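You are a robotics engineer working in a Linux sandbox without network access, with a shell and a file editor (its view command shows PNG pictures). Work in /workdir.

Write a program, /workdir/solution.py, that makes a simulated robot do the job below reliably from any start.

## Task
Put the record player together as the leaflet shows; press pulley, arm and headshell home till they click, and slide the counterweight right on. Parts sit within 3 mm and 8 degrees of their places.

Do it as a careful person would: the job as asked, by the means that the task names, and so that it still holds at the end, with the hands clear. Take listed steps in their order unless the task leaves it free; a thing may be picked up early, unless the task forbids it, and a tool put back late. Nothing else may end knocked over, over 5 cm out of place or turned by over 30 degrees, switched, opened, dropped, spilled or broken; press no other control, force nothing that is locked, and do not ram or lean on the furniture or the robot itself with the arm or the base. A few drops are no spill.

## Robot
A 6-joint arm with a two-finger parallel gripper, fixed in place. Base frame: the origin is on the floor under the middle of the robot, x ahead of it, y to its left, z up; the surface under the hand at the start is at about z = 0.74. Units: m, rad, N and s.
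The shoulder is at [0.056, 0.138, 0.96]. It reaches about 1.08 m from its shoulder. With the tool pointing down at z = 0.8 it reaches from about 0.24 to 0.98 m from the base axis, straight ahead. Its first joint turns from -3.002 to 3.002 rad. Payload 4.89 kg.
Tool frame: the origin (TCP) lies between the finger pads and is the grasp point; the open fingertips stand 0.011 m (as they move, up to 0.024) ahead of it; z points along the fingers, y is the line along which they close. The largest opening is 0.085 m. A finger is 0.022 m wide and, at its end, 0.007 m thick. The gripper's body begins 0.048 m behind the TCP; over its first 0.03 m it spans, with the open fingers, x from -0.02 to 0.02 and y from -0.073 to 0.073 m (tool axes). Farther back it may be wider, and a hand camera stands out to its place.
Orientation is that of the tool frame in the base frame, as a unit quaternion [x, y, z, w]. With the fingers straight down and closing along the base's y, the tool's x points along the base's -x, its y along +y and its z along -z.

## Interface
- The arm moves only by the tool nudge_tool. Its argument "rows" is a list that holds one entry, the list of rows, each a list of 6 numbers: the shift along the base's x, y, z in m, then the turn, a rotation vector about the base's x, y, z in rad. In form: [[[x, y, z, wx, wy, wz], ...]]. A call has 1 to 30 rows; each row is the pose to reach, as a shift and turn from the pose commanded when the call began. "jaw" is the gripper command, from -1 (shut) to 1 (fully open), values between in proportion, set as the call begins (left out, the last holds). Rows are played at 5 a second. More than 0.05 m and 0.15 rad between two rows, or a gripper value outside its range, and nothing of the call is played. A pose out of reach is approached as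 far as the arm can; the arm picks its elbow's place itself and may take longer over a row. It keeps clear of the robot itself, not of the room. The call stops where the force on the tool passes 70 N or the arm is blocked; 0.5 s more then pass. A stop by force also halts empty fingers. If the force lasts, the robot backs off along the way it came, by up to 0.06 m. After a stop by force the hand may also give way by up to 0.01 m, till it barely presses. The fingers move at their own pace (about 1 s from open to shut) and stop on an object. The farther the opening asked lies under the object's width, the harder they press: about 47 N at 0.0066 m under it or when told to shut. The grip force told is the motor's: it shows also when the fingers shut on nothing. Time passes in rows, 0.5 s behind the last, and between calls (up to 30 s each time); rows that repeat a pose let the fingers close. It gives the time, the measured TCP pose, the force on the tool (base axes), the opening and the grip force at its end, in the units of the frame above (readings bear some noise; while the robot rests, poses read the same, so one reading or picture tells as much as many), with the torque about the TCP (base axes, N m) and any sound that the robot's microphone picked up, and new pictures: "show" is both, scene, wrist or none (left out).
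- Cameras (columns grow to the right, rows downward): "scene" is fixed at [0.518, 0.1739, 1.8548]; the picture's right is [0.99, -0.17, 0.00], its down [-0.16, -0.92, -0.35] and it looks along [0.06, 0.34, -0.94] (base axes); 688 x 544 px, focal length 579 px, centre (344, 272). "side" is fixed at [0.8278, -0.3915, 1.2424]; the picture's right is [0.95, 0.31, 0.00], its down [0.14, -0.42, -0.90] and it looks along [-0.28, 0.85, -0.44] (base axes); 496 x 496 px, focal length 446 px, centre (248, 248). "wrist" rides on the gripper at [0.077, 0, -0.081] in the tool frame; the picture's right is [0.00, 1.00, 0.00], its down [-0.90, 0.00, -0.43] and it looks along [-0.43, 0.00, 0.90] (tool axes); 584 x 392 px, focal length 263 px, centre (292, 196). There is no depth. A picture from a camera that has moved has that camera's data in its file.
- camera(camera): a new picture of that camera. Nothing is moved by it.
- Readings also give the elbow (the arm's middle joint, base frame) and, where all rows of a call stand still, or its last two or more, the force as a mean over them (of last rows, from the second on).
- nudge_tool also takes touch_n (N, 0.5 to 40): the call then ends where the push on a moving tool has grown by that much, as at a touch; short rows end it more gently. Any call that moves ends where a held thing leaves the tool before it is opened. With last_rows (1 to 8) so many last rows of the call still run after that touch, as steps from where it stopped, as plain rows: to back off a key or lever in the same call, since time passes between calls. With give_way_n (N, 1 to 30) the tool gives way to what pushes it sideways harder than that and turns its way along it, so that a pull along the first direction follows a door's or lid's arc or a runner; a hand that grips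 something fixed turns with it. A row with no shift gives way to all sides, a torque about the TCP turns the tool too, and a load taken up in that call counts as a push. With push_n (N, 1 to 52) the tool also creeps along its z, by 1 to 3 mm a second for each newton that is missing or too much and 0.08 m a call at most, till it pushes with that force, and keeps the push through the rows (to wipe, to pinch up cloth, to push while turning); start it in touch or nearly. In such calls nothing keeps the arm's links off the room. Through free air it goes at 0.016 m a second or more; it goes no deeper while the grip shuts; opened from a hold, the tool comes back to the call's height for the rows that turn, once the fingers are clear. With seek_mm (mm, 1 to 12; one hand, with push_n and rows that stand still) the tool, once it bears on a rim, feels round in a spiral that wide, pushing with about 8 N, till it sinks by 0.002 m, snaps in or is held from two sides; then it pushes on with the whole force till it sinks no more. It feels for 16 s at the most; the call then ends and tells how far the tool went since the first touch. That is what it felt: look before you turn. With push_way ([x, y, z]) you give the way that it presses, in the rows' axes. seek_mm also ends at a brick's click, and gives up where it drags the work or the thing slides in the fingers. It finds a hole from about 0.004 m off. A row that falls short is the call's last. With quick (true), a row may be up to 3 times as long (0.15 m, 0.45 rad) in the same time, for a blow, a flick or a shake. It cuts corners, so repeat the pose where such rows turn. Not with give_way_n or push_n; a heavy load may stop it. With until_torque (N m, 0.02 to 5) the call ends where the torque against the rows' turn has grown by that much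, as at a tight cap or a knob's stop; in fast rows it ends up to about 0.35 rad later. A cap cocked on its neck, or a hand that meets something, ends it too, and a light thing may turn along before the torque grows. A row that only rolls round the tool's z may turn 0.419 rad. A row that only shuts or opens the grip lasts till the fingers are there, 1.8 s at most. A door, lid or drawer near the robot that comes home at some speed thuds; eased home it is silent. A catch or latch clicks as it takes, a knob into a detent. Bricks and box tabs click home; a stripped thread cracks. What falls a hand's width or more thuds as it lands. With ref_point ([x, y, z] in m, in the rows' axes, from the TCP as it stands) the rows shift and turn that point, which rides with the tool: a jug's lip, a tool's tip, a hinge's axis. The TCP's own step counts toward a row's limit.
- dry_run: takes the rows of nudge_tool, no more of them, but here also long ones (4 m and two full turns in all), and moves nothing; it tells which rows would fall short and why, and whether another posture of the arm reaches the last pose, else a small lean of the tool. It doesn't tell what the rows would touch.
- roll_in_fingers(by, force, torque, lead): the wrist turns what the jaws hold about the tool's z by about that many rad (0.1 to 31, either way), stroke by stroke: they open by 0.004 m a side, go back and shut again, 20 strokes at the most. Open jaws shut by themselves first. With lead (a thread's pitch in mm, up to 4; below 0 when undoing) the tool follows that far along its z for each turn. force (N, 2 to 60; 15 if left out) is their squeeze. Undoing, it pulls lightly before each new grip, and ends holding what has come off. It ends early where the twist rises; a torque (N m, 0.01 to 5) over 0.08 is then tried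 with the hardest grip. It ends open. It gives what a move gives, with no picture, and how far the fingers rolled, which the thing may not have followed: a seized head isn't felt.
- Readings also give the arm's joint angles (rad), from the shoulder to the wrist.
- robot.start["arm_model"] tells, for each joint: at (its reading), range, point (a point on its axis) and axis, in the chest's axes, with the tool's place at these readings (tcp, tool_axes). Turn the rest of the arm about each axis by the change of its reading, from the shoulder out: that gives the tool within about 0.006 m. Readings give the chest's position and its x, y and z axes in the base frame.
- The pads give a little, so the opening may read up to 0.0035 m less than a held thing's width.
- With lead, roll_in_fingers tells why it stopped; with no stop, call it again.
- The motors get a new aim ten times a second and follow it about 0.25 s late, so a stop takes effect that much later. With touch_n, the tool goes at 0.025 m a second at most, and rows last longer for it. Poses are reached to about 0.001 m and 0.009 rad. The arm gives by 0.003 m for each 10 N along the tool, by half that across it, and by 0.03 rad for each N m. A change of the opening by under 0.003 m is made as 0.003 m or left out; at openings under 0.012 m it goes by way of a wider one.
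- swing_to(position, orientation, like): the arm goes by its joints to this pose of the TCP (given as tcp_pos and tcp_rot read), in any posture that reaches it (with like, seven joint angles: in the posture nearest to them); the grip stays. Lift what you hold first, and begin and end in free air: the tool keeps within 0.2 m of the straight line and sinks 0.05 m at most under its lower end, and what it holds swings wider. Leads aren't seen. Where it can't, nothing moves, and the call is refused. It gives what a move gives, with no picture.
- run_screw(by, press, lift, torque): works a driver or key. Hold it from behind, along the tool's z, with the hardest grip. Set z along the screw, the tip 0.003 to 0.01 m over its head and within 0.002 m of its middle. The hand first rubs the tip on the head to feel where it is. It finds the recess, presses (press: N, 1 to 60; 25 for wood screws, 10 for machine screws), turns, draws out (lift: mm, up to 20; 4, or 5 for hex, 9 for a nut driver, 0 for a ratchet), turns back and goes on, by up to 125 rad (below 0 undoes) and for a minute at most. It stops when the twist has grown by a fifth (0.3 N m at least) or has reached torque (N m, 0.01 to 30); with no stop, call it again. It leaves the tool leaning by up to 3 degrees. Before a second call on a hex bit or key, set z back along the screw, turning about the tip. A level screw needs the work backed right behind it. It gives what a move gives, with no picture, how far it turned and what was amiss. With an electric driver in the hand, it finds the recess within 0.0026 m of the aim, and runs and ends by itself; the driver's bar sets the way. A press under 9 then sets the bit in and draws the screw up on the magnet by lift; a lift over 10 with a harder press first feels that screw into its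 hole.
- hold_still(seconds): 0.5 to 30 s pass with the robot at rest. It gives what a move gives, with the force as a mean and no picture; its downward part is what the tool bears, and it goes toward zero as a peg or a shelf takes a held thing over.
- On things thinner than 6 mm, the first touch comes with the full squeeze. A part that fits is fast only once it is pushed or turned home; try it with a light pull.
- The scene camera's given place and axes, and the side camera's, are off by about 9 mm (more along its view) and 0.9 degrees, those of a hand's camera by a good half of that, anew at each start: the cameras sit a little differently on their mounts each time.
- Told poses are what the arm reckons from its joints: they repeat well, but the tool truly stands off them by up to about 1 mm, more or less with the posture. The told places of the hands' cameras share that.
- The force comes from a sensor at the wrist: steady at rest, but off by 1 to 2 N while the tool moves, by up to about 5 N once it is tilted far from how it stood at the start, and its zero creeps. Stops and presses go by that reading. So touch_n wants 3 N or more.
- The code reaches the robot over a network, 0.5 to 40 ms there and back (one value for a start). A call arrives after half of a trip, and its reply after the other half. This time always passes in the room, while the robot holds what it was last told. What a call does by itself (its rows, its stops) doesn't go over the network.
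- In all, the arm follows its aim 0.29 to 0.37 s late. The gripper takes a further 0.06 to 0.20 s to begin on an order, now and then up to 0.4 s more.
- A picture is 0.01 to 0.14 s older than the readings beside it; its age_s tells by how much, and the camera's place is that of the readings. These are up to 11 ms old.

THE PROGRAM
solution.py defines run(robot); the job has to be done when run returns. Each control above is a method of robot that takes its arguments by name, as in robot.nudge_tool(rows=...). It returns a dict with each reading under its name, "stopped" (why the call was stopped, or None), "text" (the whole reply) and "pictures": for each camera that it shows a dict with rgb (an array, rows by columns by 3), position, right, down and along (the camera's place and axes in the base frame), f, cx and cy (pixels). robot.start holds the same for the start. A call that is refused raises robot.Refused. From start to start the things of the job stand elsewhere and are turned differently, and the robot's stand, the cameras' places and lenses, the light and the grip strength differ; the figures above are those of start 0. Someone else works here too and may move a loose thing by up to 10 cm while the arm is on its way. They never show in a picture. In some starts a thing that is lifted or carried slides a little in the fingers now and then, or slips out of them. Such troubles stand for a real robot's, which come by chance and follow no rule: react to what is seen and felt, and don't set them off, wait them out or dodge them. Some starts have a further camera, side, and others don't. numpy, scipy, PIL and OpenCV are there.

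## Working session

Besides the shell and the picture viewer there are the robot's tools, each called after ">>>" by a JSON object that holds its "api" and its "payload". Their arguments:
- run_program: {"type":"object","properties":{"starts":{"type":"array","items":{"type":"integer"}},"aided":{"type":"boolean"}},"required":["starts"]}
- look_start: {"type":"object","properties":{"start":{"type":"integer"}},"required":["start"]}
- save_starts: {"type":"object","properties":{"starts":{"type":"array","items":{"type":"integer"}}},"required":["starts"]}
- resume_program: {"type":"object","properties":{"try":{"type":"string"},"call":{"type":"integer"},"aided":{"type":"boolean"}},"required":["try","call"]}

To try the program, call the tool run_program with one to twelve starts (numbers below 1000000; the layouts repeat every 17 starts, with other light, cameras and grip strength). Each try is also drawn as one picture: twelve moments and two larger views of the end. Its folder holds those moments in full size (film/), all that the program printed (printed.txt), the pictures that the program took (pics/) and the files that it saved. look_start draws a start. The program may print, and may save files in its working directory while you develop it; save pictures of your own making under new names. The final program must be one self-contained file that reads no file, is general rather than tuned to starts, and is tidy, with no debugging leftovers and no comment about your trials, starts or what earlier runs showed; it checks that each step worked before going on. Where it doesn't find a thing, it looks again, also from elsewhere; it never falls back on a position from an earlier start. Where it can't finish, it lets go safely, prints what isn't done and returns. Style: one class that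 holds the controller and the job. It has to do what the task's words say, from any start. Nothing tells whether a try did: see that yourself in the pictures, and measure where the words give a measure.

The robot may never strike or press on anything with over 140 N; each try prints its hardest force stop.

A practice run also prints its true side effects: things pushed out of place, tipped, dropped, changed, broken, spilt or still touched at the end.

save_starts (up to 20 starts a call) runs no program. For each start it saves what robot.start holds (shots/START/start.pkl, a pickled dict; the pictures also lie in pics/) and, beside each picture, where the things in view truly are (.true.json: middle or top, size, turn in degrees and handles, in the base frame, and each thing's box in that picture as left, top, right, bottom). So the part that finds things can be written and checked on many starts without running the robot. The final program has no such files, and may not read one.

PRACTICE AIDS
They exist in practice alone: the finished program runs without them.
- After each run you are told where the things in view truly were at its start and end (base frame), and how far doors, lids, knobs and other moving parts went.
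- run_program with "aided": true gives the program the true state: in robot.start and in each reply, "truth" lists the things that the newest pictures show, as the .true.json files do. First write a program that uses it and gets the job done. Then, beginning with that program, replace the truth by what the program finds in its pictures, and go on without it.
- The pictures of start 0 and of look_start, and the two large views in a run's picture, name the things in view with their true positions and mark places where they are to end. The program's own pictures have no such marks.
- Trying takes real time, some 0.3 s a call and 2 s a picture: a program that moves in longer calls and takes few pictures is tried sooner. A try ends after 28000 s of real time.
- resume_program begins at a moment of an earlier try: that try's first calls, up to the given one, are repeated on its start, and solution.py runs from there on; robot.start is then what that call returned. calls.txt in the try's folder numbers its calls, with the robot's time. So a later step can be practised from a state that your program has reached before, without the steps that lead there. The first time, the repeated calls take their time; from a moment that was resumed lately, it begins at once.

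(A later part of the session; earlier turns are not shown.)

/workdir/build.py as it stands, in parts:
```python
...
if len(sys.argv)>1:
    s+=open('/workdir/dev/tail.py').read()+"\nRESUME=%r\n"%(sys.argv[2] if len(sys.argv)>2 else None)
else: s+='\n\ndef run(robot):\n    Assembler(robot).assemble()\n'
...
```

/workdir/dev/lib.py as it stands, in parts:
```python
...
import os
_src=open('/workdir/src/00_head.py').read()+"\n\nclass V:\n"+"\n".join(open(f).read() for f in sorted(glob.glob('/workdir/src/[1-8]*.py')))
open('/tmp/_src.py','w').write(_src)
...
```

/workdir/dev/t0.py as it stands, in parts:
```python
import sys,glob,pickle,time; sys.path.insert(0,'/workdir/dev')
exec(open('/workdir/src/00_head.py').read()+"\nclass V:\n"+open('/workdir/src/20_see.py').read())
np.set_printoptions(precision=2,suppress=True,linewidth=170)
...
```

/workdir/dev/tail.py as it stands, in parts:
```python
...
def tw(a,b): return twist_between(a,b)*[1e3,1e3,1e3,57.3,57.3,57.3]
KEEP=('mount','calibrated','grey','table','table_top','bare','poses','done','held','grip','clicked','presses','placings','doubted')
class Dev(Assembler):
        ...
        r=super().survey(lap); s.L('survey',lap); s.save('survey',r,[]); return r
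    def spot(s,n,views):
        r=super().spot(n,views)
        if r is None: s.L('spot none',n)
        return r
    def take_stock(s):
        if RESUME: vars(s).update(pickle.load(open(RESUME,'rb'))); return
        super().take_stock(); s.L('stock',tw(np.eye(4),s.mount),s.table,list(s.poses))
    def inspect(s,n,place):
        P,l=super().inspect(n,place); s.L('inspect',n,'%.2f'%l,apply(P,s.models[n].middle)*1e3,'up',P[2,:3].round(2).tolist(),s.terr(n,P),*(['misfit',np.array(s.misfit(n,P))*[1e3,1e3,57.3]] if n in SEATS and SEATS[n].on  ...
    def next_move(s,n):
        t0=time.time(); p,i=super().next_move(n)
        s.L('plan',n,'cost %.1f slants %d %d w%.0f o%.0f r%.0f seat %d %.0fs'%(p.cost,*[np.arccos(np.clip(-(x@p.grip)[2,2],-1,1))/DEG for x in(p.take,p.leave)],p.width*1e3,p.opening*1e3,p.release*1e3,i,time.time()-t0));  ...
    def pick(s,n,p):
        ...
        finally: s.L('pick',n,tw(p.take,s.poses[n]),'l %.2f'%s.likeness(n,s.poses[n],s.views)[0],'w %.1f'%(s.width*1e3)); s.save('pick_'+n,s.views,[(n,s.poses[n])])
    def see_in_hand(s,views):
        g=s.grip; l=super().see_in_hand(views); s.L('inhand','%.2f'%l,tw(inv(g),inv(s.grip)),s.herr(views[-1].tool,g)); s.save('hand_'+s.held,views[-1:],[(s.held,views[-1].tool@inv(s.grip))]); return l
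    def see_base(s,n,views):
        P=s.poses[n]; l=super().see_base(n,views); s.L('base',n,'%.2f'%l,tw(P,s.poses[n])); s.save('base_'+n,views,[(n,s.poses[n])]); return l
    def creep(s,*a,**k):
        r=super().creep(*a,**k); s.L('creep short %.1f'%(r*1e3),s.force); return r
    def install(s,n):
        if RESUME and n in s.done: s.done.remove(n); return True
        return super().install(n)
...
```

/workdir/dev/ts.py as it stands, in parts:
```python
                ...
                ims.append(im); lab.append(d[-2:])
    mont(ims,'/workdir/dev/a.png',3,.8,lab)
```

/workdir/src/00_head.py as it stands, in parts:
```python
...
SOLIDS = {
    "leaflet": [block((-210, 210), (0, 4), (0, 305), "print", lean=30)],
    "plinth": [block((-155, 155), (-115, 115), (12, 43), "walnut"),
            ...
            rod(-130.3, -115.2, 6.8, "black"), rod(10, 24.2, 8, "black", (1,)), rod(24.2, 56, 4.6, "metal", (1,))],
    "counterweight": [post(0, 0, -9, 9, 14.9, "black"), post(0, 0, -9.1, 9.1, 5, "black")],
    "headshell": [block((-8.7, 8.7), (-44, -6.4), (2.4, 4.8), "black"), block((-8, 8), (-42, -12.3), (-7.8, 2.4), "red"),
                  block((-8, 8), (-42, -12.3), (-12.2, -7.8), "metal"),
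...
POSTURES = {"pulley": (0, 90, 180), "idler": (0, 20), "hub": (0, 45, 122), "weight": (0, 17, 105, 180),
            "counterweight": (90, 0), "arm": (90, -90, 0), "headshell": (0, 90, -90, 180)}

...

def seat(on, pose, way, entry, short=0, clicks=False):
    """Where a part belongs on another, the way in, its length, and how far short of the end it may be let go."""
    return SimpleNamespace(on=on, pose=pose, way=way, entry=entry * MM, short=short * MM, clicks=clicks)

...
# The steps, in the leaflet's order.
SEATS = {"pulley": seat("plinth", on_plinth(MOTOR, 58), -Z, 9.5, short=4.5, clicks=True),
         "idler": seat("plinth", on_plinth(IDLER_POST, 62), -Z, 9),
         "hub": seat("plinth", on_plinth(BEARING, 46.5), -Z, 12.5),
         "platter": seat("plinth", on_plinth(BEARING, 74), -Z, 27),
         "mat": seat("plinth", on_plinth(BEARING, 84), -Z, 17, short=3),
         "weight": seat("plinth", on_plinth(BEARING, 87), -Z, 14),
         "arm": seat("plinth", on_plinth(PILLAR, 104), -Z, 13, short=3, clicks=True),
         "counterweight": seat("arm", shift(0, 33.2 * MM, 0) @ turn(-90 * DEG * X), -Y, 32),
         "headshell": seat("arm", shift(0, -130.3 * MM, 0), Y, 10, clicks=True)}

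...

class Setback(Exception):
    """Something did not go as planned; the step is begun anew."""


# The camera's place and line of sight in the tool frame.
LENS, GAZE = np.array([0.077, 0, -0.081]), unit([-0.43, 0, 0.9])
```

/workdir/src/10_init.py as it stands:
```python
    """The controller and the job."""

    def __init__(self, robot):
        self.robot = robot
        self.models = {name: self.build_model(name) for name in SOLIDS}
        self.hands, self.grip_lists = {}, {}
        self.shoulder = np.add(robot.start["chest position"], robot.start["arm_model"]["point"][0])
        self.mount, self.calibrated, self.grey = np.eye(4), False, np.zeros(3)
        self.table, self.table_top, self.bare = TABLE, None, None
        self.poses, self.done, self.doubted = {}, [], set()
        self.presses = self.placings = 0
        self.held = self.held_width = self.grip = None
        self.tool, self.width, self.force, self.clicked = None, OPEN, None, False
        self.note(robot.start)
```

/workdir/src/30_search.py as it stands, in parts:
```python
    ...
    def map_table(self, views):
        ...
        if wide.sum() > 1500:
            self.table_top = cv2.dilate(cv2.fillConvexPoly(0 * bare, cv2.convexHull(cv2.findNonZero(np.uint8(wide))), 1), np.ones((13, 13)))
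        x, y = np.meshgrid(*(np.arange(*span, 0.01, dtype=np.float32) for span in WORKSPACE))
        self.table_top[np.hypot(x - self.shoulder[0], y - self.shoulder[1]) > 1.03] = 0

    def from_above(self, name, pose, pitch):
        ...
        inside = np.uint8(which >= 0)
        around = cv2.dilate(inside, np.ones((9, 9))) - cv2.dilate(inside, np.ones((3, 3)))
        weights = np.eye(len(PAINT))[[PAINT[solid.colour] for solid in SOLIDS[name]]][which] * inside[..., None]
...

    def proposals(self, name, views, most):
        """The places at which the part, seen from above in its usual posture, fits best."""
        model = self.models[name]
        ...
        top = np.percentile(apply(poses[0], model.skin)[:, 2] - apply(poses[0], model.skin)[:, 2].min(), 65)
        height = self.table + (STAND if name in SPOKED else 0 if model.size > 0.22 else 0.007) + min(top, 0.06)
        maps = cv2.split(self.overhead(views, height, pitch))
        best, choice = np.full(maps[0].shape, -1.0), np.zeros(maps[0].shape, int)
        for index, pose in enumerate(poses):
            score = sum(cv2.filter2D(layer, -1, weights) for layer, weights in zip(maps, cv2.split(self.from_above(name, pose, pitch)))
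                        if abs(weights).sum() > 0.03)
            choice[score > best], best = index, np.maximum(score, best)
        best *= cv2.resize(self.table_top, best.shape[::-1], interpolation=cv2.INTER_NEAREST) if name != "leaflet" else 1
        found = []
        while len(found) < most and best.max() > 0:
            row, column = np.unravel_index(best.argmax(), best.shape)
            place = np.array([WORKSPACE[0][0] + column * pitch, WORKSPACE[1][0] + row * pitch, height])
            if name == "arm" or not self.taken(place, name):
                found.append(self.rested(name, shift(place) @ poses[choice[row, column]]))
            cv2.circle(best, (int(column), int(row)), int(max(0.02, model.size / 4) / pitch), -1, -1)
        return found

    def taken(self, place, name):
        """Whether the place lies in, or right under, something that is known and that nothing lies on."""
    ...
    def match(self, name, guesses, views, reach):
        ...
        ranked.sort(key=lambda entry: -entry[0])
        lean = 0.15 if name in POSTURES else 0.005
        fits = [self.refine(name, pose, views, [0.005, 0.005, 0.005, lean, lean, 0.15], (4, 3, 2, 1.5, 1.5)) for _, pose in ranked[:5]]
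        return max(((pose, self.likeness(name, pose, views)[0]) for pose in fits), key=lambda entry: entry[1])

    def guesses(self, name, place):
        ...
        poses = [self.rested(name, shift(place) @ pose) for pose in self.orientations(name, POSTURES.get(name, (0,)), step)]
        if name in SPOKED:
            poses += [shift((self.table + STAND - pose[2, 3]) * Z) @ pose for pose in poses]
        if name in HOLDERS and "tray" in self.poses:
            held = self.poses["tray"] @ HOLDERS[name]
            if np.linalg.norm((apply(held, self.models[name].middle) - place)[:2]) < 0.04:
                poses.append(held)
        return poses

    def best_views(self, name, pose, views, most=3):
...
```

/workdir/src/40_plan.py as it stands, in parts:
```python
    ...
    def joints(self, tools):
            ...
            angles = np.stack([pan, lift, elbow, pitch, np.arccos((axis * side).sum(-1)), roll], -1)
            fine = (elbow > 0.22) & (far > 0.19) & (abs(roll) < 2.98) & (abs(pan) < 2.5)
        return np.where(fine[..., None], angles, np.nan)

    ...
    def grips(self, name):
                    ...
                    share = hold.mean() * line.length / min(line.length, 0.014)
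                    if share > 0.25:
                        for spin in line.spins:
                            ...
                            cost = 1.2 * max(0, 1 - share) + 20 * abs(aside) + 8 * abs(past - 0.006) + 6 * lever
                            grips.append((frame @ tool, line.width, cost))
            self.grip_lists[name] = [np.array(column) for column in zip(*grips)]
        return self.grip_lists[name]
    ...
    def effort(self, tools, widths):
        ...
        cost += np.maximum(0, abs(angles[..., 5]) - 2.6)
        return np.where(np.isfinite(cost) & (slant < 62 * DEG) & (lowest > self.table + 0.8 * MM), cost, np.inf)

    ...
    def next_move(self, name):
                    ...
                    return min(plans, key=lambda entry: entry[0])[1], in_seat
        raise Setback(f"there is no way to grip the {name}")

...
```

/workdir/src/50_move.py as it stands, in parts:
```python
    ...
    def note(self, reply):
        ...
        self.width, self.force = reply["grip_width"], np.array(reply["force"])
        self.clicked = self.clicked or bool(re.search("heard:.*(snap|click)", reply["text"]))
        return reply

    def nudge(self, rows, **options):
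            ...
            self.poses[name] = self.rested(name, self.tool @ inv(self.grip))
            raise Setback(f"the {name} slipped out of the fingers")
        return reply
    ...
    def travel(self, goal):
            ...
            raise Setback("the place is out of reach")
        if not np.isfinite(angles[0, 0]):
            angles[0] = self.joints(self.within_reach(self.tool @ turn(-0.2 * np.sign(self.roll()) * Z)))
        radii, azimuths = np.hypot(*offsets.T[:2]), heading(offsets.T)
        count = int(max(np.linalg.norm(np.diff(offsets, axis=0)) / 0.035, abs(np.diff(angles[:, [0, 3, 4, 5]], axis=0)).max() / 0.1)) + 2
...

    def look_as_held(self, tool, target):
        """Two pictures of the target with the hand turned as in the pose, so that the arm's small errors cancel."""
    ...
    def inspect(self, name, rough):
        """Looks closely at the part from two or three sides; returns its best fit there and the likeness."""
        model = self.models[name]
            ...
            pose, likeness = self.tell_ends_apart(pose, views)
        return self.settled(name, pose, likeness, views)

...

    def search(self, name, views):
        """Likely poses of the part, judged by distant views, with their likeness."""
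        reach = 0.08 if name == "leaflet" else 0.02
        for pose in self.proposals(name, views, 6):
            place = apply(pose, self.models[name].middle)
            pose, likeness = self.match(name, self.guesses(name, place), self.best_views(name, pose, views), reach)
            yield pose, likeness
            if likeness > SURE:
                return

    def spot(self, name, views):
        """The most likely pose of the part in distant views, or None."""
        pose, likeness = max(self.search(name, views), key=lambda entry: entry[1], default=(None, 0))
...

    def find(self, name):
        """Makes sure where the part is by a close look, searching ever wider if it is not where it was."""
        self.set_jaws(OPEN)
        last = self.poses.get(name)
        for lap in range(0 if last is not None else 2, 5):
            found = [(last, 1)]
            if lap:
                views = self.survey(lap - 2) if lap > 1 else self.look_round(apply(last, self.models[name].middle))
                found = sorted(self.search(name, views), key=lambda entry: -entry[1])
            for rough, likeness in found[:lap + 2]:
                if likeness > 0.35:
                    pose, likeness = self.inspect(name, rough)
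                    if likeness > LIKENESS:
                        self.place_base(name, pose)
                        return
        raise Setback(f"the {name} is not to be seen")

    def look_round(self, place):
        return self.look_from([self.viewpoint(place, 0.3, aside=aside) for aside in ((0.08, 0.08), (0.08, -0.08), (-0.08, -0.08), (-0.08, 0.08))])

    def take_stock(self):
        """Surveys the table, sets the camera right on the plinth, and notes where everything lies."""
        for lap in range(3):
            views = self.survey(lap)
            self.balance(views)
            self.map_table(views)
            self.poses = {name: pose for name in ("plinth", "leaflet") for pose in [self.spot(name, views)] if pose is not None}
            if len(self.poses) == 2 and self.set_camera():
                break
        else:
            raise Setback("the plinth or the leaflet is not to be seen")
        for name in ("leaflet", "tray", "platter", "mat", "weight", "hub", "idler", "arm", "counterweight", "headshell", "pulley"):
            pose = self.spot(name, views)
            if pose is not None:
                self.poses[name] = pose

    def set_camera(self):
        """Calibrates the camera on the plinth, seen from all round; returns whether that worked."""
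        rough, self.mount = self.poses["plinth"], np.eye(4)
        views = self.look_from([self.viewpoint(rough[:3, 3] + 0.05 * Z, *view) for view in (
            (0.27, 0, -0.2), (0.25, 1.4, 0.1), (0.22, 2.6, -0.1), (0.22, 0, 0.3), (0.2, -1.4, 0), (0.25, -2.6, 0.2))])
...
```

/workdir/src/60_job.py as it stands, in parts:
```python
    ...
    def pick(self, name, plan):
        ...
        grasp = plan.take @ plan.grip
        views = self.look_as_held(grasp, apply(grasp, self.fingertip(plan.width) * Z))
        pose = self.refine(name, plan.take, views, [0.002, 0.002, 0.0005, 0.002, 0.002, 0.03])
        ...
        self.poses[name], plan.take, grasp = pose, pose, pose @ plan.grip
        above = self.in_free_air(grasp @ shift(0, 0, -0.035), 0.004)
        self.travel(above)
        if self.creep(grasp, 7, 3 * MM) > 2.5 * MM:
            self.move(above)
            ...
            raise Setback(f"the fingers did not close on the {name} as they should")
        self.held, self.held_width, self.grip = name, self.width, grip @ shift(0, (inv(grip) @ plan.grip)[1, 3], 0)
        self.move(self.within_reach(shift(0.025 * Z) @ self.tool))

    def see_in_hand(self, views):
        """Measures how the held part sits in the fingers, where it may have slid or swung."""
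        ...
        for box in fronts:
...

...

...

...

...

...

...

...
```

```bash
cd /workdir/dev; export OMP_NUM_THREADS=1 OPENBLAS_NUM_THREADS=1; cat > /tmp/b.py <<'E'
import sys; sys.path.insert(0,'/workdir/dev')
from ed import *
sub('00_head.py','block((-210, 210), (0, 4), (0, 305), "print", lean=30)','block((-210, 210), (0, 1), (0, 300), "print", lean=27.5)')
sub('30_search.py','np.ones((13, 13))','np.ones((9, 9))')
sub('30_search.py','''        self.table_top[np.hypot(x - self.shoulder[0], y - self.shoulder[1]) > 1.03] = 0
''','''        self.table_top[abs(np.hypot(x - self.shoulder[0], y - self.shoulder[1]) - 0.69) > 0.35] = 0
''')
sub('30_search.py','''        maps = cv2.split(self.overhead(views, height, pitch))
        best, choice = np.full(maps[0].shape, -1.0), np.zeros(maps[0].shape, int)
''','''        maps = cv2.split(self.overhead(views, height, pitch))
        places = np.stack(np.meshgrid(*(np.arange(*span, pitch, dtype=np.float32) for span in WORKSPACE), [height]), -1)[:, :, 0]
        best, choice = np.zeros(maps[0].shape), np.zeros(maps[0].shape, int)
''')
sub('30_search.py','''            choice[score > best], best = index, np.maximum(score, best)
        best *= cv2.resize(self.table_top, best.shape[::-1], interpolation=cv2.INTER_NEAREST) if name != "leaflet" else 1
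''','''            if name == "leaflet":
                score *= self.faces_robot(pose, places)
            choice[score > best], best = index, np.maximum(score, best)
        if name != "leaflet":
            best *= cv2.resize(self.table_top, best.shape[::-1], interpolation=cv2.INTER_NEAREST)
''')
sub('30_search.py','''            place = np.array([WORKSPACE[0][0] + column * pitch, WORKSPACE[1][0] + row * pitch, height])
            if name == "arm" or not self.taken(place, name):
                found.append(self.rested(name, shift(place) @ poses[choice[row, column]]))
''','''            if name == "arm" or not self.taken(places[row, column], name):
                found.append((self.rested(name, shift(places[row, column]) @ poses[choice[row, column]]), best[row, column]))
''')
sub('30_search.py','''    def taken(''','''    def faces_robot(self, pose, places):
        """Whether the leaflet, turned as in the pose, stands at these places so as to be read by the robot."""
        return unit((places - self.shoulder)[..., :2]) @ pose[:2, 1] > np.cos(30 * DEG)

    def taken(''')
sub('30_search.py','''        if name in SPOKED:
            poses += [''','''        if name == "leaflet":
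            poses = [pose for pose in poses if self.faces_robot(pose, place)] or poses
        if name in SPOKED:
            poses += [''')
sub('30_search.py','''        lean = 0.15 if name in POSTURES else 0.005
        fits = [self.refine(name, pose, views, [0.005, 0.005, 0.005, lean, lean, 0.15], (4, 3, 2, 1.5, 1.5)) for _, pose in ranked[:5]]
''','''        rise, lean = (0.005, 0.15) if name in POSTURES else (0.005, 0.005) if name in SPOKED or not self.calibrated else (1e-4, 1e-4)
        fits = [self.refine(name, pose, views, [0.005, 0.005, rise, lean, lean, 0.15], (4, 3, 2, 1.5, 1.5)) for _, pose in ranked[:5]]
''')
fn('50_move.py','search','''
    def search(self, name, views):
        """Likely poses of the part, judged by distant views, with their likeness."""
        for pose, score in self.proposals(name, views, 6):
            near = self.best_views(name, pose, views)
            for reach in (0.08, 0.03, 0.012) if name == "leaflet" else (0.02,):
                pose, likeness = self.match(name, self.guesses(name, apply(pose, self.models[name].middle)), near, reach)
            self.score = score
            yield pose, likeness
            if likeness > SURE:
                return
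''')
E
python3 /tmp/b.py; echo "v.calibrated=True" >> lib.py; cat > ts2.py <<'E'
from ts import *
k=int(sys.argv[1])
for d,f,S in list(sets())[k::2]:
    D=load(d,f,S); W=D['views']; out=[]; t0=time.time()
    for n in("leaflet", "tray", "platter", "mat", "weight", "hub", "idler", "arm", "counterweight", "headshell", "pulley"):
        t=D['truth'].get(TN[n]); m=v.models[n].middle; r=[]
        for P,l in v.search(n,W):
            e=apply(P,m)-t['centre'] if n!='leaflet' else (inv(P)@np.r_[t['centre'],1])[:3]-[0,.095,.133]
            r.append((P,l,v.score,np.linalg.norm(e[:2])))
        good=[x for x in r if x[3]<.008]; bad=[x for x in r if x[3]>=.008]
        if good: v.poses[n]=good[0][0]
        f=lambda L:'%.0f/%.0f'%tuple(100*np.array(max(L,key=lambda x:x[1])[1:3])) if L else '-'
        out.append('%s %s%s'%(n[:3],f(good),'(%s)'%f(bad) if bad else ''))
    print(d[-9:].replace('start',''),' '.join(out),'%.0fs'%(time.time()-t0),flush=True)
E
(python3 ts2.py 0 > /tmp/o0 2>&1 &) ; python3 ts2.py 1 >/tmp/o1 2>&1; sleep 30; cat /tmp/o0 /tmp/o1
```

```text
0_10 lea 94/111 tra 87/192 pla 116/194 mat 103/176 wei 93/168 hub 102/192 idl 96/185 arm 85/140 cou 76/169 hea 64/107(46/108) pul 46/101(39/99) 33s
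1_17 lea 92/108 tra 88/193 pla 115/190 mat 103/147 wei 77/131 hub 102/170 idl 96/185 arm 87/138 cou 78/176 hea 63/99(38/88) pul 70/134 33s
1_20 lea 80/132 tra 89/196 pla 115/190 mat 105/174 wei 93/159 hub 101/171 idl 94/182 arm 68/141(49/121) cou 79/185 hea 63/143(45/114) pul 77/191 47s
1_22 lea 64/112(68/84) tra 90/193 pla 113/192 mat 101/175 wei 92/166 hub 104/189 idl 95/172 arm 80/151 cou 76/173 hea 55/124(47/101) pul 72/140 37s
2_34 lea 100/113 tra 87/190 pla 115/192 mat 103/147 wei 75/129 hub 99/168 idl 94/181 arm 85/140 cou 74/187 hea 61/138(41/97) pul 67/132(49/71) 33s
2_40 lea 98/132 tra 90/187 pla 115/194 mat 105/172 wei 86/165 hub 97/169 idl 94/178 arm 84/131 cou 75/179 hea 60/82(43/83) pul 67/125(44/70) 36s
2_42 lea 90/96 tra 89/175 pla 111/186 mat 103/148 wei 87/142 hub 98/176 idl 96/183 arm 82/139 cou 76/163 hea 67/148(43/83) pul 70/151 31s
10_5 lea 62/109(67/82) tra 87/194 pla 112/196 mat 101/177 wei 93/167 hub 97/180 idl 94/179 arm 82/145 cou 68/167(49/119) hea 49/118(46/95) pul 67/127(60/78) 40s
1_19 lea 90/131 tra 88/186 pla 109/194 mat 100/176 wei 87/168 hub 94/169 idl 87/182 arm 69/150(47/129) cou 62/181(44/101) hea 56/97(45/90) pul 50/123(47/71) 50s
1_21 lea 89/120 tra 82/191 pla 115/191 mat 102/170 wei 87/160 hub 101/184 idl 96/181 arm 76/140 cou 80/177 hea 56/135(38/113) pul 68/126(57/73) 33s
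1_27 lea 95/111 tra 85/193 pla 114/194 mat 103/176 wei 92/167 hub 101/193 idl 94/180 arm 82/139 cou 73/169 hea 58/143(48/98) pul 46/106(50/74) 33s
2_35 lea 91/132 tra 77/192 pla 115/192 mat 106/173 wei 91/165 hub 101/172 idl 93/180 arm -(35/115) cou 76/182 hea 60/103(44/100) pul 69/134(60/72) 50s
2_41 lea 62/111(64/84) tra 87/192 pla 113/191 mat 102/165 wei 91/175 hub 92/183 idl 93/175 arm 75/137 cou 71/163 hea 51/123(51/105) pul 70/121(56/96) 37s
```

```bash
cd /workdir/dev; export OMP_NUM_THREADS=1 OPENBLAS_NUM_THREADS=1; cat > /tmp/a.py <<'E'
import sys; sys.path.insert(0,'/workdir/dev')
from ts import *
S=list(sets()); ims=[]
D=load(*[s for s in S if s[0].endswith('t35')][0]); W=D['views']
v.poses['tray']=P=max(v.search('tray',W),key=lambda e:e[1])[0]; print(heading(P[:3,0])/DEG,P[:3,3],D['truth'][TN['tray']]['yaw'])
for Q in(P,P@turn(np.pi*Z)):
    B=v.best_views('tray',Q,W); print(v.match('tray',[Q],B,.01)[1])
ims+=[crop(w,P[:3,3],.2,330,[('tray',P)]) for w in B[:2]]
D=load(*[s for s in S if s[0].endswith('t22')][0]); W=D['views']
for P,l in v.search('leaflet',W):
    print(P[:3,3],l,v.score)
    if l>.6: ims+=[crop(w,apply(P,v.models['leaflet'].middle),.3,330,[('leaflet',P)]) for w in v.best_views('leaflet',P,W)]
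mont(ims,'/workdir/dev/a.png',4,1)
E
python3 /tmp/a.py
```

```text
-92.580869056773 [ 0.64 -0.27  0.74] -93.0
0.7704162843363201
0.6095056539701302
[0.74 0.57 0.74] 0.6447834100646926 1.1248037815093994
[0.72 0.16 0.74] 0.3275575086197934 0.9208727478981018
[0.16 0.71 0.74] 0.3042007043454097 0.9142241477966309
[0.31 0.7  0.74] 0.2890468073157728 0.8639818429946899
[0.82 0.5  0.74] 0.6782312347224038 0.8416803479194641
[0.77 0.19 0.74] 0.37095992375330283 0.8064621686935425
```

View /workdir/dev/a.png

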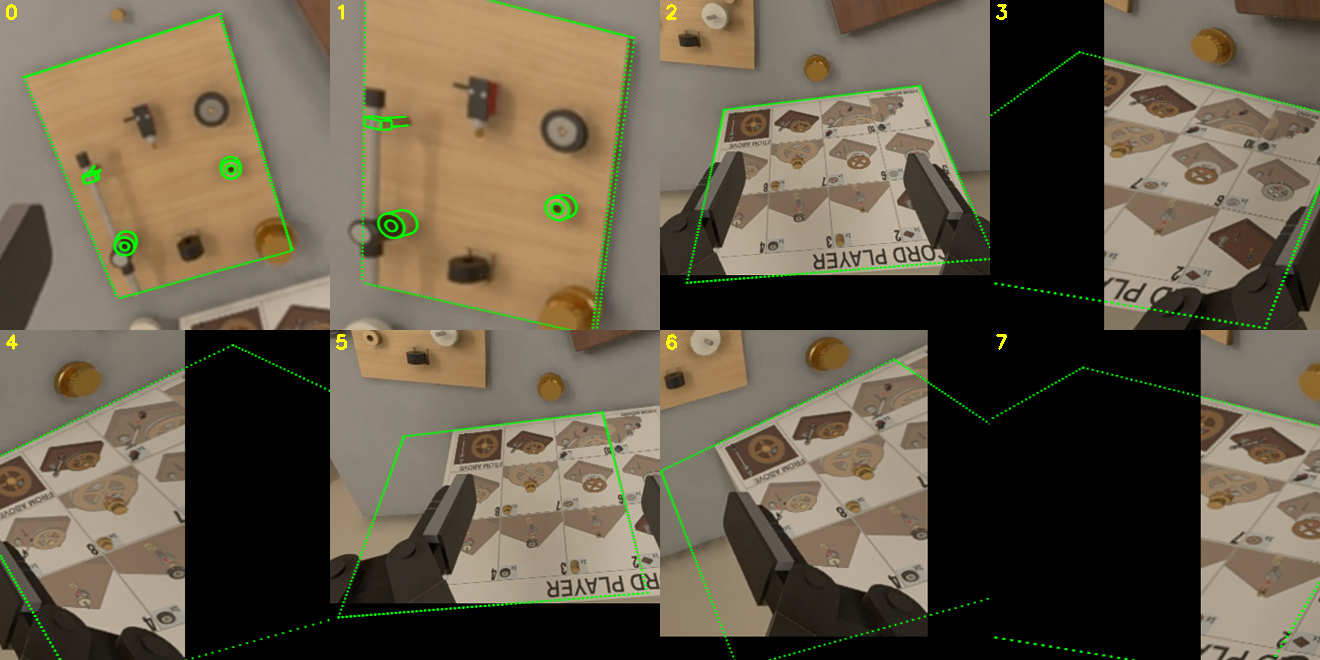

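```bash
cd /workdir; grep -B4 -A7 "SETBACK" runs/011_start17/log.txt | sed 's/  */ /g' | cut -c1-170; cat > /tmp/b.py <<'E'
import sys; sys.path.insert(0,'/workdir/dev')
from ed import *
sub('00_head.py','"arm": (90, -90, 0)','"arm": (90, -90, 0, 180)')
sub('00_head.py','''class Setback(Exception):
    """Something did not go as planned; the step is begun anew."""
''','''class Setback(Exception):
    """Something did not go as planned; the step is begun anew."""


class Impasse(Setback):
    """A setback that another try is unlikely to mend."""
''')
fn('20_see.py','refine','''
    def refine(self, name, pose, views, doubt, reaches=(5, 3.5, 2.5, 2, 1.5, 1.5), about=None):
        """Fits the part's edges to the pictures, chiefly near the frame about; doubt is how far its six freedoms may go."""
        prior = frame = shift(apply(pose, self.models[name].middle)) if about is None else about
        offset, both = inv(frame) @ pose, np.kron(np.eye(2), frame[:3, :3])
        stiffness = both @ np.diag(1 / np.square(doubt)) @ both.T
        for reach in reaches:
            terms = [self.edge_terms(name, frame @ offset, view, reach) for view in views]
            points, offsets, strengths, gain = (np.concatenate(column) for column in zip(*terms))
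            levers = points - frame[:3, 3]
            if about is not None:
                strengths = strengths / (1 + np.square(levers / 0.1).sum(1))
            step = self.robust_step(np.c_[gain, np.cross(levers, gain)], offsets, strengths, reach, stiffness, twist_between(prior, frame))
            frame = twisted(frame, step)
        return frame @ offset
''')
# search
sub('30_search.py','''    def proposals(self, name, views, most):
        """The places at which the part, seen from above in its usual posture, fits best."""''','''    def proposals(self, name, views, rise):
        """The places at which the part, seen from above in its usual posture, fits best, with their scores."""''')
sub('30_search.py','height = self.table + (STAND if name in SPOKED else 0 if model.size > 0.22 else 0.007) + min(top, 0.06)',
 'height = self.table + (rise or (STAND if name in SPOKED else 0 if model.size > 0.22 else 0.007)) + min(top, 0.06)')
sub('30_search.py','len(found) < most and','len(found) < 6 and')
sub('30_search.py','''        if name in HOLDERS and "tray" in self.poses:
            held = self.poses["tray"] @ HOLDERS[name]
            if np.linalg.norm((apply(held, self.models[name].middle) - place)[:2]) < 0.04:
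                poses.append(held)
        return poses
''','''        return poses + [pose for pose in self.homes(name) if np.linalg.norm((apply(pose, self.models[name].middle) - place)[:2]) < 0.04]

    def homes(self, name):
        """The part's pose in its holder on the tray and, once it has been brought there, in its seat."""
        poses = [self.poses["tray"] @ HOLDERS[name]] if name in HOLDERS and "tray" in self.poses else []
        return poses + ([self.seat_pose(name)] if name in self.brought else [])
''')
sub('30_search.py','''        if name in SPOKED:
            poses += [''','''        if name == "arm" and name in self.brought:
            pivoted = [self.seat_pose(name) @ turn(yaw * DEG * Z) for yaw in range(0, 360, 8)]
            poses += [pose for pose in pivoted if np.linalg.norm((apply(pose, self.models[name].middle) - place)[:2]) < 0.04]
        if name in SPOKED:
            poses += [''')
fn('50_move.py','search','''
    def search(self, name, views, rise=0):
        """Likely poses of the part with their likeness, the most likely first, judged by distant views."""
        found = []
        for pose, score in [(pose, 1.3) for pose in self.homes(name)] + self.proposals(name, views, rise):
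            near = self.best_views(name, pose, views, 5 if name == "leaflet" else 3)
            if near:
                for reach in (0.08, 0.03, 0.012) if name == "leaflet" else (0.02,):
                    pose, likeness = self.match(name, self.guesses(name, apply(pose, self.models[name].middle)), near, reach)
                if likeness > 0.35:
                    found.append((likeness + 0.5 * score, pose, likeness))
                if likeness > SURE and score > 1:
                    break
        return [entry[1:] for entry in sorted(found, key=lambda entry: -entry[0])]
''')
fn('50_move.py','spot','''
    def spot(self, name, views, least):
        """Notes the most likely pose of the part in distant views, if its likeness is at least this; returns whether it is."""
        for pose, likeness in self.search(name, views)[:1]:
            if likeness > least:
                self.poses[name] = pose
        return name in self.poses
''')
fn('50_move.py','find','''
    def find(self, name):
        """Makes sure where the part is by a close look, searching ever wider if it is not where it was."""
        self.set_jaws(OPEN)
        last = self.poses.get(name)
        if last is not None:
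            if self.confirm(name, [(last, 1)]):
                return
            place = apply(last, self.models[name].middle)
            views = self.look_from([self.viewpoint(place, 0.3, aside=0.08 * np.array(aside)) for aside in ((1, 1), (1, -1), (-1, -1), (-1, 1))])
            if self.comb(name, views, 2):
                return
        if not any(self.comb(name, self.survey(lap), 4) for lap in range(2)):
            raise Impasse(f"the {name} is not to be seen")

    def comb(self, name, views, most):
        """Seeks the part in distant views, on the table and on the plinth, and has a close look at what turns up."""
        rises = (0, 0.045, 0.087) if name in self.brought or name in self.dropped else (0,)
        found = [self.search(name, views, rise) for rise in rises]
        found.sort(key=lambda entries: -entries[0][1] if entries else 0)
        return any(self.confirm(name, entries[:most]) for entries in found)

    def confirm(self, name, found):
        """Looks closely at these places in turn until the part is seen at one; returns whether it was."""
        for rough, _ in found:
            pose, likeness, views = self.inspect(name, rough)
            if likeness > LIKENESS:
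                self.place_base(name, pose)
                self.review_neighbours(name, views)
                return True
        return False

    def review_neighbours(self, name, views):
        """Measures anew the loose things round the part; those that are no longer there come into doubt."""
        points = apply(self.poses[name], self.models[name].skin)
        for other, pose in self.poses.items():
            if other not in (name, "plinth", "leaflet", *self.done) and self.distance(other, pose, points).min() < 0.04:
                pose = self.refine(other, pose, views, [0.0007, 0.0007, 0.0002, 0.001, 0.001, 0.004], (3, 2, 1.5, 1.5))
                if self.agreement(other, pose, views) > 0.25:
                    self.poses[other] = pose
                elif name in SEATS and self.calibrated:
                    self.doubted.add(other)
''')
s=open('/workdir/src/50_move.py').read()
a=s.index('    def look_round'); b=s.index('    def take_stock'); open('/workdir/src/50_move.py','w').write(s[:a]+s[b:])
sub('50_move.py','elif name in SEATS and self.calibrated:','else:')
sub('50_move.py','''returns its best fit there and the likeness."""''','''returns its best fit there, the likeness and the views."""''')
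sub('50_move.py','return self.settled(name, pose, likeness, views)','return *self.settled(name, pose, likeness, views), views')
fn('50_move.py','take_stock','''
    def take_stock(self):
        """Surveys the table, sets the camera right on the plinth, and notes where everything lies."""
        for lap in range(3):
            views, self.poses = self.survey(lap), {}
            self.balance(views)
            self.map_table(views)
            if self.spot("plinth", views, 0.4) and self.spot("leaflet", views, 0.4) and self.set_camera():
                break
        else:
            raise Impasse("the plinth or the leaflet is not to be seen")
        self.spot("leaflet", views, 0.4)
        names = ("tray", "platter", "mat", "hub", "idler", "weight", "arm", "counterweight", "headshell", "pulley")
        for name in [name for name in names if not self.spot(name, views, LIKENESS + 0.07)]:
            if not self.comb(name, views, 4):
                self.doubted.add(name)
''')
fn('50_move.py','look_as_held','''
    def look_as_held(self, tool, target, asides):
        """Pictures of the target with the hand turned as in the pose, so that the arm's small errors cancel."""
        level = shift(target - tool[:3, 3]) @ tool
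        return self.look_from([self.in_free_air(level @ shift(-0.03, aside, -0.075), 0.016) for aside in asides])
''')
sub('50_move.py','''        self.clicked = self.clicked or bool(re.search("heard:.*(snap|click)", reply["text"]))
''','''        if self.fitting and re.search("heard:.*(snap|click)", reply["text"]):
            self.clicked.add(self.fitting)
''')
sub('50_move.py','''            raise Setback(f"the {name} slipped''','''            self.dropped.add(name)
            raise Setback(f"the {name} slipped''')
sub('50_move.py','''        if not np.isfinite(angles[0, 0]):
            angles[0] = self.joints(self.within_reach(self.tool @ turn(-0.2 * np.sign(self.roll()) * Z)))
''','''        for roll in (0.3, -0.3):
            if not np.isfinite(angles[0, 0]):
                angles[0] = self.joints(self.within_reach(self.tool @ turn(roll * Z)))
        angles[0] = np.where(np.isfinite(angles[0]), angles[0], angles[1])
''')
# plan
sub('40_plan.py','''            fine = (elbow > 0.22) & (far > 0.19) & (abs(roll) < 2.98) & (abs(pan) < 2.5)
''','''            inner = np.interp(np.arctan2(y, x) / DEG, (-60, -40, 40, 60, 100), (0.37, 0.29, 0.29, 0.39, 0.45))
            fine = (elbow > 0.22) & (far > 0.19) & (np.hypot(x, y) > inner) & (abs(roll) < 2.98) & (abs(pan) < 2.5)
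''')
sub('40_plan.py','if share > 0.25:','if share > 0.2:')
sub('40_plan.py','''                            grips.append((frame @ tool, line.width, cost))
''','''                            if line.width < THIN:
                                pivot_hidden = inv(frame @ tool)[0, 3] < 0
                                cost += 1.5 * max(0, 1 - past / 0.006) ** 2 + 1.5 * pivot_hidden
                            grips.append((frame @ tool, line.width, cost))
''')
sub('40_plan.py','''        return np.where(np.isfinite(cost)''','''        for failed in self.shunned:
            apart = (tools - failed)[..., :3, :] / [0.4, 0.4, 0.4, 0.015]
            cost += 1.2 * np.exp(-np.square(apart).sum((-1, -2)))
        return np.where(np.isfinite(cost)''')
sub('40_plan.py','raise Setback(f"there is no way','raise Impasse(f"there is no way')
sub('00_head.py','''

class Setback(''','''# A grip on a rod thinner than this bears little twist.
THIN = 0.012


class Setback(''')
open('/workdir/src/10_init.py','w').write('''    """The controller and the job."""

    def __init__(self, robot):
        self.robot = robot
        self.shoulder = np.add(robot.start["chest position"], robot.start["arm_model"]["point"][0])
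        self.models = {name: self.build_model(name) for name in SOLIDS}
        self.hands, self.grip_lists = {}, {}
        # The camera: its correction on the hand and the table's tint in its pictures.
        self.mount, self.calibrated, self.grey = np.eye(4), False, np.zeros(3)
        # The scene: the table, the things on it, and those that need another look.
        self.table, self.table_top, self.bare = TABLE, None, None
        self.poses, self.doubted = {}, set()
        # The job: parts that are home, that were taken to their seats, that fell and that clicked.
        self.done, self.brought, self.dropped, self.clicked = [], set(), set(), set()
        # The step: the part that is being pushed in, presses on it so far, and tool poses that failed.
        self.fitting, self.presses, self.shunned = None, 0, []
        # The hand: what it holds, how wide that is, the tool pose in that part's frame, and the last readings.
        self.held = self.held_width = self.grip = None
        self.tool = self.width = self.force = None
        self.note(robot.start)
''')
# job
sub('60_job.py','self.fingertip(plan.width) * Z))','self.fingertip(plan.width) * Z), (0.03, -0.03))')
sub('60_job.py','''        above = self.in_free_air(grasp @ shift(0, 0, -0.035), 0.004)
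''','''        above = self.in_free_air(grasp @ shift(0, 0, -0.035), 0.004)
        self.shunned.append(grasp)
''')
sub('60_job.py','''        self.held, self.held_width, self.grip = name''','''        self.shunned.pop()
        self.clicked.discard(name)
        self.held, self.held_width, self.grip = name''')
fn('60_job.py','see_in_hand','''
    def see_in_hand(self, views):
        """Measures how the held part sits in the fingers, where it may have slid, swung or, if it is a rod, rolled."""
        name, fronts = self.held, self.hand(self.width)[:-2]
        for box in fronts:
            box.low[0] = box.high[0] if box.high[2] > -0.03 else box.low[0]
        views = [SimpleNamespace(**{**vars(view), "told": inv(view.tool) @ view.told, "free": self.uncovered(view, fronts, 3)})
                 for view in views]
        pads, middle = shift(0, 0, self.fingertip(self.width) - 4 * MM), shift(self.models[name].middle)
        roll = 0.05 if self.held_width < THIN else 0.003
        first = pose = self.refine(name, inv(self.grip), views, [0.0006, 0.0004, 0.0003, roll, 0.01, 0.004], (3, 2, 1.5, 1.5), pads)
        likeness = self.likeness(name, pose, views)[0]
        shifts, ranked = np.mgrid[-9:10, 0:1, -6:16].reshape(3, -1).T * MM, []
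        for swing in np.arange(-36, 37, 4) * DEG:
            swung = pads @ turn(swing * Y) @ inv(pads) @ pose
            scores = self.likeness(name, swung, views, shifts) - 4 * np.linalg.norm(shifts, axis=1) - 0.1 * abs(swing)
            ranked.append((scores.max(), shift(shifts[scores.argmax()]) @ swung))
        for _, guess in sorted(ranked, key=lambda entry: -entry[0])[:3]:
            guess = self.refine(name, guess, views, [0.001, 0.0004, 0.001, roll, 0.04, 0.004], (2.5, 2, 1.5, 1.5), pads)
            change = twist_between(first @ middle, guess @ middle)
            merit = self.likeness(name, guess, views)[0] - 0.06 - 15 * np.linalg.norm(change[:3]) - 0.2 * abs(change[4])
            if merit > likeness:
                pose, likeness = guess, merit
        self.grip = inv(pose)
        return likeness
''')
fn('60_job.py','see_base','''
    def see_base(self, name, views):
        """Measures anew where the plinth or the arm stands, with the held part in the way; returns how well it fits."""
        was, held = self.poses[name], inv(self.grip)
        doubt = [0.0003, 0.0003, 0.00015, 0.0002, 0.0002, 0.004] if name == "plinth" else [0.0006, 0.0006, 0.0006, 0.005, 0.001, 0.01]
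        for view in views:
            view.free &= ~self.silhouette(self.held, view.tool @ held, view)
        self.place_base(name, self.refine(name, was, views, doubt, (4, 3, 2, 1.5, 1.5), was @ shift(SEATS[self.held].pose[:3, 3])))
        return self.agreement(name, self.poses[name], views)
''')
s=open('/workdir/src/60_job.py').read()
a=s.index('    def put_in('); b=s.index('    def misfit('); c=s.index('    # ------------------------------------------------------------------ the job')
s=s[:a]+'''    def put_in(self, name, plan):
        """Brings the held part to its seat, feels it in and lets go."""
        spec = SEATS[name]
        relative = inv(self.poses[spec.on]) @ shift(spec.short * self.way_in(name)) @ plan.leave
        self.brought.add(name)
        for _ in range(3):
            end = self.poses[spec.on] @ relative @ self.grip
            mouth = self.seat_pose(name)[:3, 3] - spec.mouth * self.way_in(name)
            views = self.look_as_held(end, mouth, (0.045, -0.045, 0))
            self.see_in_hand(views)
            if self.see_base(spec.on, views) < 0.28:
                break
            way, end = self.way_in(name), self.poses[spec.on] @ relative @ self.grip
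            nearly = (shift(-(spec.short + 2 * MM) * way) @ end)[None]
            if not self.effort(nearly, self.width) < np.inf or self.clearance(nearly, self.hand_points(plan.width), (name,)) < -MM:
                raise Setback(f"the {name} has slid too far in the fingers")
            self.travel(shift(-(spec.entry + 5 * MM) * way) @ end)
            self.fitting = name
            if (self.peck_in if self.held_width < THIN else self.feel_in)(spec, end, way):
                self.let_go(plan.release)
                return
            self.move(shift(((end - self.tool)[:3, 3] @ way - spec.entry - 8 * MM) * way) @ self.tool)
        self.doubted.add(spec.on)
        self.shunned.append(end)
        raise Setback(f"the {name} does not go in")

    def feel_in(self, spec, end, way):
        """Slides the held part in toward the tool pose end; returns whether it got far enough."""
        def short():
            return (end - self.tool)[:3, 3] @ way

        self.move(shift(-(spec.entry + 5 * MM) * way) @ end)
        self.creep(shift(4 * MM * way) @ end, 6, 1.5 * MM)
        if short() > spec.entry + 4.5 * MM:
            return False
        if short() > max(spec.entry - 3 * MM, spec.short):
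            self.push(way, 10, 3, seek_mm=3)
        elif short() > spec.short + 1.2 * MM:
            self.push(way, 12, 15)
        if spec.clicks and spec.on == "arm":
            for force in (9, 13, 17, 21):
                if self.held not in self.clicked and -2 * MM < short() < 4 * MM:
                    self.push(way, force)
        self.ease_off(way)
        astray = np.linalg.norm(np.cross((end - self.tool)[:3, 3], way)) > 4.5 * MM
        return self.held in self.clicked or (short() < spec.short + 2.5 * MM and not astray)

    def peck_in(self, spec, end, way):
        """Like feel_in, for a weak grip: it tries places in widening rings, with light touches and no rubbing."""
        rim, aim, ahead = spec.entry + 3 * MM, end, heading(end[:3, :3] @ GAZE)
        for radius, count in ((0, 1), (1.2 * MM, 6), (2.4 * MM, 12)):
            for angle in sorted(np.arange(count) * 2 * np.pi / count, key=lambda angle: abs(np.sin(angle))):
                last, aim = aim, shift(apply(turn((ahead + angle) * Z), radius * X)) @ end
                self.move(*(shift(-(rim + 2 * MM) * way) @ tool for tool in (last, aim)))
                rim = spec.entry - 5 * MM + self.creep(shift(-(spec.entry - 5 * MM) * way) @ aim, 3.5, 0.4 * MM)
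                if rim < spec.entry - 3.5 * MM:
                    self.creep(shift(-spec.short * way) @ aim, 3.5, 0.5 * MM)
                    return True
        return False

    def press(self, name):
        """Presses the part down with the shut fingertips until it clicks."""
        top = apply(self.poses[name], self.models[name].skin[:, 2].max() * Z)
        self.set_jaws(0)
        tools = np.array([shift(top) @ turn(yaw * DEG * Z) @ DOWN @ shift(0, 0, -self.fingertip(0)) for yaw in range(0, 360, 15)])
        tool = tools[np.argmin(self.effort(tools, 0) - 20 * self.clearance(tools, self.hand_points(0), (name,)))]
        self.travel(shift(0.012 * Z) @ tool)
        self.fitting, self.presses = name, self.presses + 1
        self.creep(shift(-8 * MM * Z) @ tool, 5)
        for force in (15, 28, 40, 52):
            if name not in self.clicked:
                self.push(-Z, force)
        self.ease_off(-Z)
        self.move(shift(0.03 * Z) @ tool)

'''+s[b:c]+'''    def is_home(self, name):
        along, across, angle = self.misfit(name, self.poses[name])
        if name in self.clicked:
            return np.hypot(along, across) < 3.5 * MM and angle < 6 * DEG
        return -2.5 * MM < along < 1.8 * MM and across < 2.2 * MM and angle < 5 * DEG and (self.presses > 1 or not SEATS[name].clicks)

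    def is_ready_to_press(self, name):
        """Whether the part stands on its shaft or in its hole, and the arm's tube in line with the fork."""
        spec, (along, across, angle) = SEATS[name], self.misfit(name, self.poses[name])
        in_line = name != "arm" or abs(apply(inv(self.seat_pose(name)) @ self.poses[name], -0.1 * Y)[0]) < 2 * MM
        return (spec.clicks and spec.on == "plinth" and self.presses < 2 and in_line
                and -2.5 * MM < along < spec.entry - 2 * MM and across < 2.2 * MM and angle < 6 * DEG)

    # ------------------------------------------------------------------ the job

    def clear_doubts(self):
        """Looks again for whatever may have been moved."""
        for name in [name for name in SOLIDS if name in self.doubted]:
            try:
                self.find(name)
            except Impasse as impasse:
                print(f"Going on, though {impasse}.")
        self.doubted.clear()

    def advance(self, name):
        """Looks at the part and does the next thing that it needs; returns whether it is home."""
        self.clear_doubts()
        self.find(name)
        if name in self.brought and not self.is_home(name) and not self.is_ready_to_press(name):
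            self.doubted.add(SEATS[name].on)
        self.clear_doubts()
        if self.is_home(name):
            return True
        if self.is_ready_to_press(name):
            self.press(name)
            return False
        plan, in_seat = self.next_move(name)
        self.pick(name, plan)
        self.presses = 0
        try:
            if in_seat:
                self.put_in(name, plan)
            else:
                self.put_down(plan.leave, plan.release)
        except Setback:
            if self.held:
                self.relax()
                self.put_down(plan.take, plan.opening)
            raise
        return False

    def relax(self):
        """Gets the hand off whatever it bears on, and a little higher."""
        if np.linalg.norm(self.force) > 12:
            self.ease_off(-unit(self.force))
        outward = (self.tool[:3, 3] - self.shoulder) * [1, 1, 0]
        cramped = np.linalg.norm(outward) < 0.45 and self.tool[2, 3] > self.table + 0.12
        self.follow([self.within_reach(shift(0.02 * Z + 0.04 * cramped * unit(outward)) @ self.tool)])

    def set_aside(self):
        """Lowers whatever is still held onto a bare place, or failing that right where it is, and lets go."""
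        if self.held:
            pose = self.tool @ inv(self.grip)
            try:
                for spot in self.free_spots(self.held)[:1]:
                    there = self.rested(self.held, shift(spot - apply(pose, self.models[self.held].middle)) @ pose)
                    self.put_down(there, min(self.held_width + 0.016, OPEN))
            except Setback as setback:
                print(f"No bare place was reached: {setback}.")
        if self.held:
            self.creep(shift((self.table - self.tool[2, 3]) * Z) @ self.tool, 4, 4 * MM)
            self.let_go(min(self.held_width + 0.016, OPEN))

    def install(self, name):
        """Works on one part until it is home or the tries are used up; returns whether it is home."""
        self.presses, self.shunned, tries = 0, [], 16
        while tries > 0:
            self.fitting, tries = None, tries - 1
            try:
                if self.advance(name):
                    return True
            except Setback as setback:
                print(f"Setback with the {name}: {setback}.")
                tries -= 5 * isinstance(setback, Impasse)
                self.relax()
                self.set_aside()
        return False

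    def assemble(self):
        """Does the job, looks it over, and leaves the hand clear."""
        try:
            self.take_stock()
            for name in SEATS:
                if not self.install(name):
                    break
                self.done.append(name)
            else:
                self.done = [name for name in SEATS if name not in ("weight", "arm", "counterweight") or self.install(name)]
        except Setback as setback:
            print(f"Stopping: {setback}.")
        try:
            self.set_aside()
            self.travel(self.within_reach(shift(0.45, 0.1, 1.1) @ DOWN))
        except Setback as setback:
            print(f"The hand is not parked: {setback}.")
        missing = [name for name in SEATS if name not in self.done]
        print(f"Not in place: {', '.join(missing)}." if missing else "The record player is assembled.")
'''
open('/workdir/src/60_job.py','w').write(s)
# seats: where the mouth of the seat lies before the part's origin
sub('00_head.py','''def seat(on, pose, way, entry, short=0, clicks=False):
    """Where a part belongs on another, the way in, its length, and how far short of the end it may be let go."""
    return SimpleNamespace(on=on, pose=pose, way=way, entry=entry * MM, short=short * MM, clicks=clicks)''','''def seat(on, pose, way, entry, mouth, short=0, clicks=False):
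    """Where a part belongs on another, the way in and its length, how far before the part's
    final origin the two first meet, and how far short of the end the part may be let go."""
    return SimpleNamespace(on=on, pose=pose, way=way, entry=entry * MM, mouth=mouth * MM, short=short * MM, clicks=clicks)''')
for a,b in(('-Z, 9.5, short','-Z, 9.5, 9.5, short'),('-Z, 9)','-Z, 9, 9)'),('-Z, 12.5)','-Z, 12.5, 12.5)'),('-Z, 27)','-Z, 27, 27)'),('-Z, 17, short','-Z, 17, 17, short'),('-Z, 14)','-Z, 14, 14)'),('-Z, 13, short','-Z, 13, -19, short'),('-Y, 32)','-Y, 32, 10)'),('Y, 10, clicks','Y, 10, 0, clicks')): sub('00_head.py',a,b)
s=open('/workdir/dev/tail.py').read()
s=s.replace("KEEP=('mount','calibrated','grey','table','table_top','bare','poses','done','held','grip','clicked','presses','placings','doubted')","KEEP=('mount','calibrated','grey','table','table_top','bare','poses','done','held','grip','clicked','presses','brought','dropped','doubted')")
s=s.replace("""    def spot(s,n,views):
        r=super().spot(n,views)
        if r is None: s.L('spot none',n)""","""    def spot(s,n,views,least):
        r=super().spot(n,views,least)
        if not r: s.L('spot none',n)""")
s=s.replace("P,l=super().inspect(n,place)","P,l,W=super().inspect(n,place)").replace("s.save('insp_'+n,s.views,[(n,P)]); return P,l","s.save('insp_'+n,W,[(n,P)]); return P,l,W")
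s=s.replace("if RESUME: vars(s).update(pickle.load(open(RESUME,'rb'))); return","""if RESUME:
            vars(s).update(pickle.load(open(RESUME,'rb'))); s.skip=list(s.done)
            if not isinstance(s.clicked,set): s.clicked={'pulley','arm'}&set(s.done)
            return""")
s=s.replace("if RESUME and n in s.done: s.done.remove(n); return True","if RESUME and n in s.skip: s.skip.remove(n); s.done.remove(n); return True")
s=s.replace("s.table,list(s.poses))","round(s.table,4),s.doubted)")
s=s.replace("    def creep(s","""    def clear_doubts(s):
        if s.doubted: s.L('DOUBT',s.doubted)
        super().clear_doubts()
    def creep(s""")
s=s.replace("'plan',n,'cost %.1f","'plan',n,'grip',(inv(p.grip)[:3,3]*1e3).round(),'cost %.1f")
open('/workdir/dev/tail.py','w').write(s)
E
python3 /tmp/b.py; echo "v.brought=set(); v.dropped=set(); v.clicked=set(); v.shunned=[]; v.doubted=set()" >> dev/lib.py; python3 build.py dev; python3 -m pyflakes solution.py 2>/dev/null | head
```

```text
#198 t398 inspect weight 0.86 [891.2 414.4 763.4] up [-0.22, -0.06, 0.97] truth d[0.2 0.4 1.4] tilt 13
#198 t398 plan weight cost 0.9 slants 4 14 w38 o54 r54 seat 1 1s
#205 t410 creep short 0.1 [ 0.6 0.8 -0.7]
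#208 t415 pick weight [0. 0. 0. 0. 0. 0.] l 0.86 w 54.4
#208 t415 SETBACK the fingers did not close on the weight as they should
#216 t424 inspect weight 0.10 [910. 393.9 762.5] up [-0.41, -0.09, 0.91] truth d[-82. -43.1 5.5] tilt 0
#228 t443 inspect weight 0.90 [991.7 437.5 758.3] up [-0.0, -0.0, 1.0] truth d[-0.3 0.5 1.3] tilt 0
#228 t443 plan weight cost 1.5 slants 29 29 w38 o54 r54 seat 1 0s
#235 t455 creep short 0.4 [ 0.4 1.6 -0.6]
#237 t458 pick weight [0. 0. 0. 0. 0. 0.] l 0.92 w 37.2
#242 t467 inhand 0.64 [-0.4 -0.1 0. 0. 0.3 -0. ] tool-frame err was[-0.3 0.2 -0. ] now[-0.8 0.1 0. ] tilt 0 est 1
#242 t467 base plinth 0.89 [ 0.1 0.2 -0.4 -0. 0. -0. ]
```

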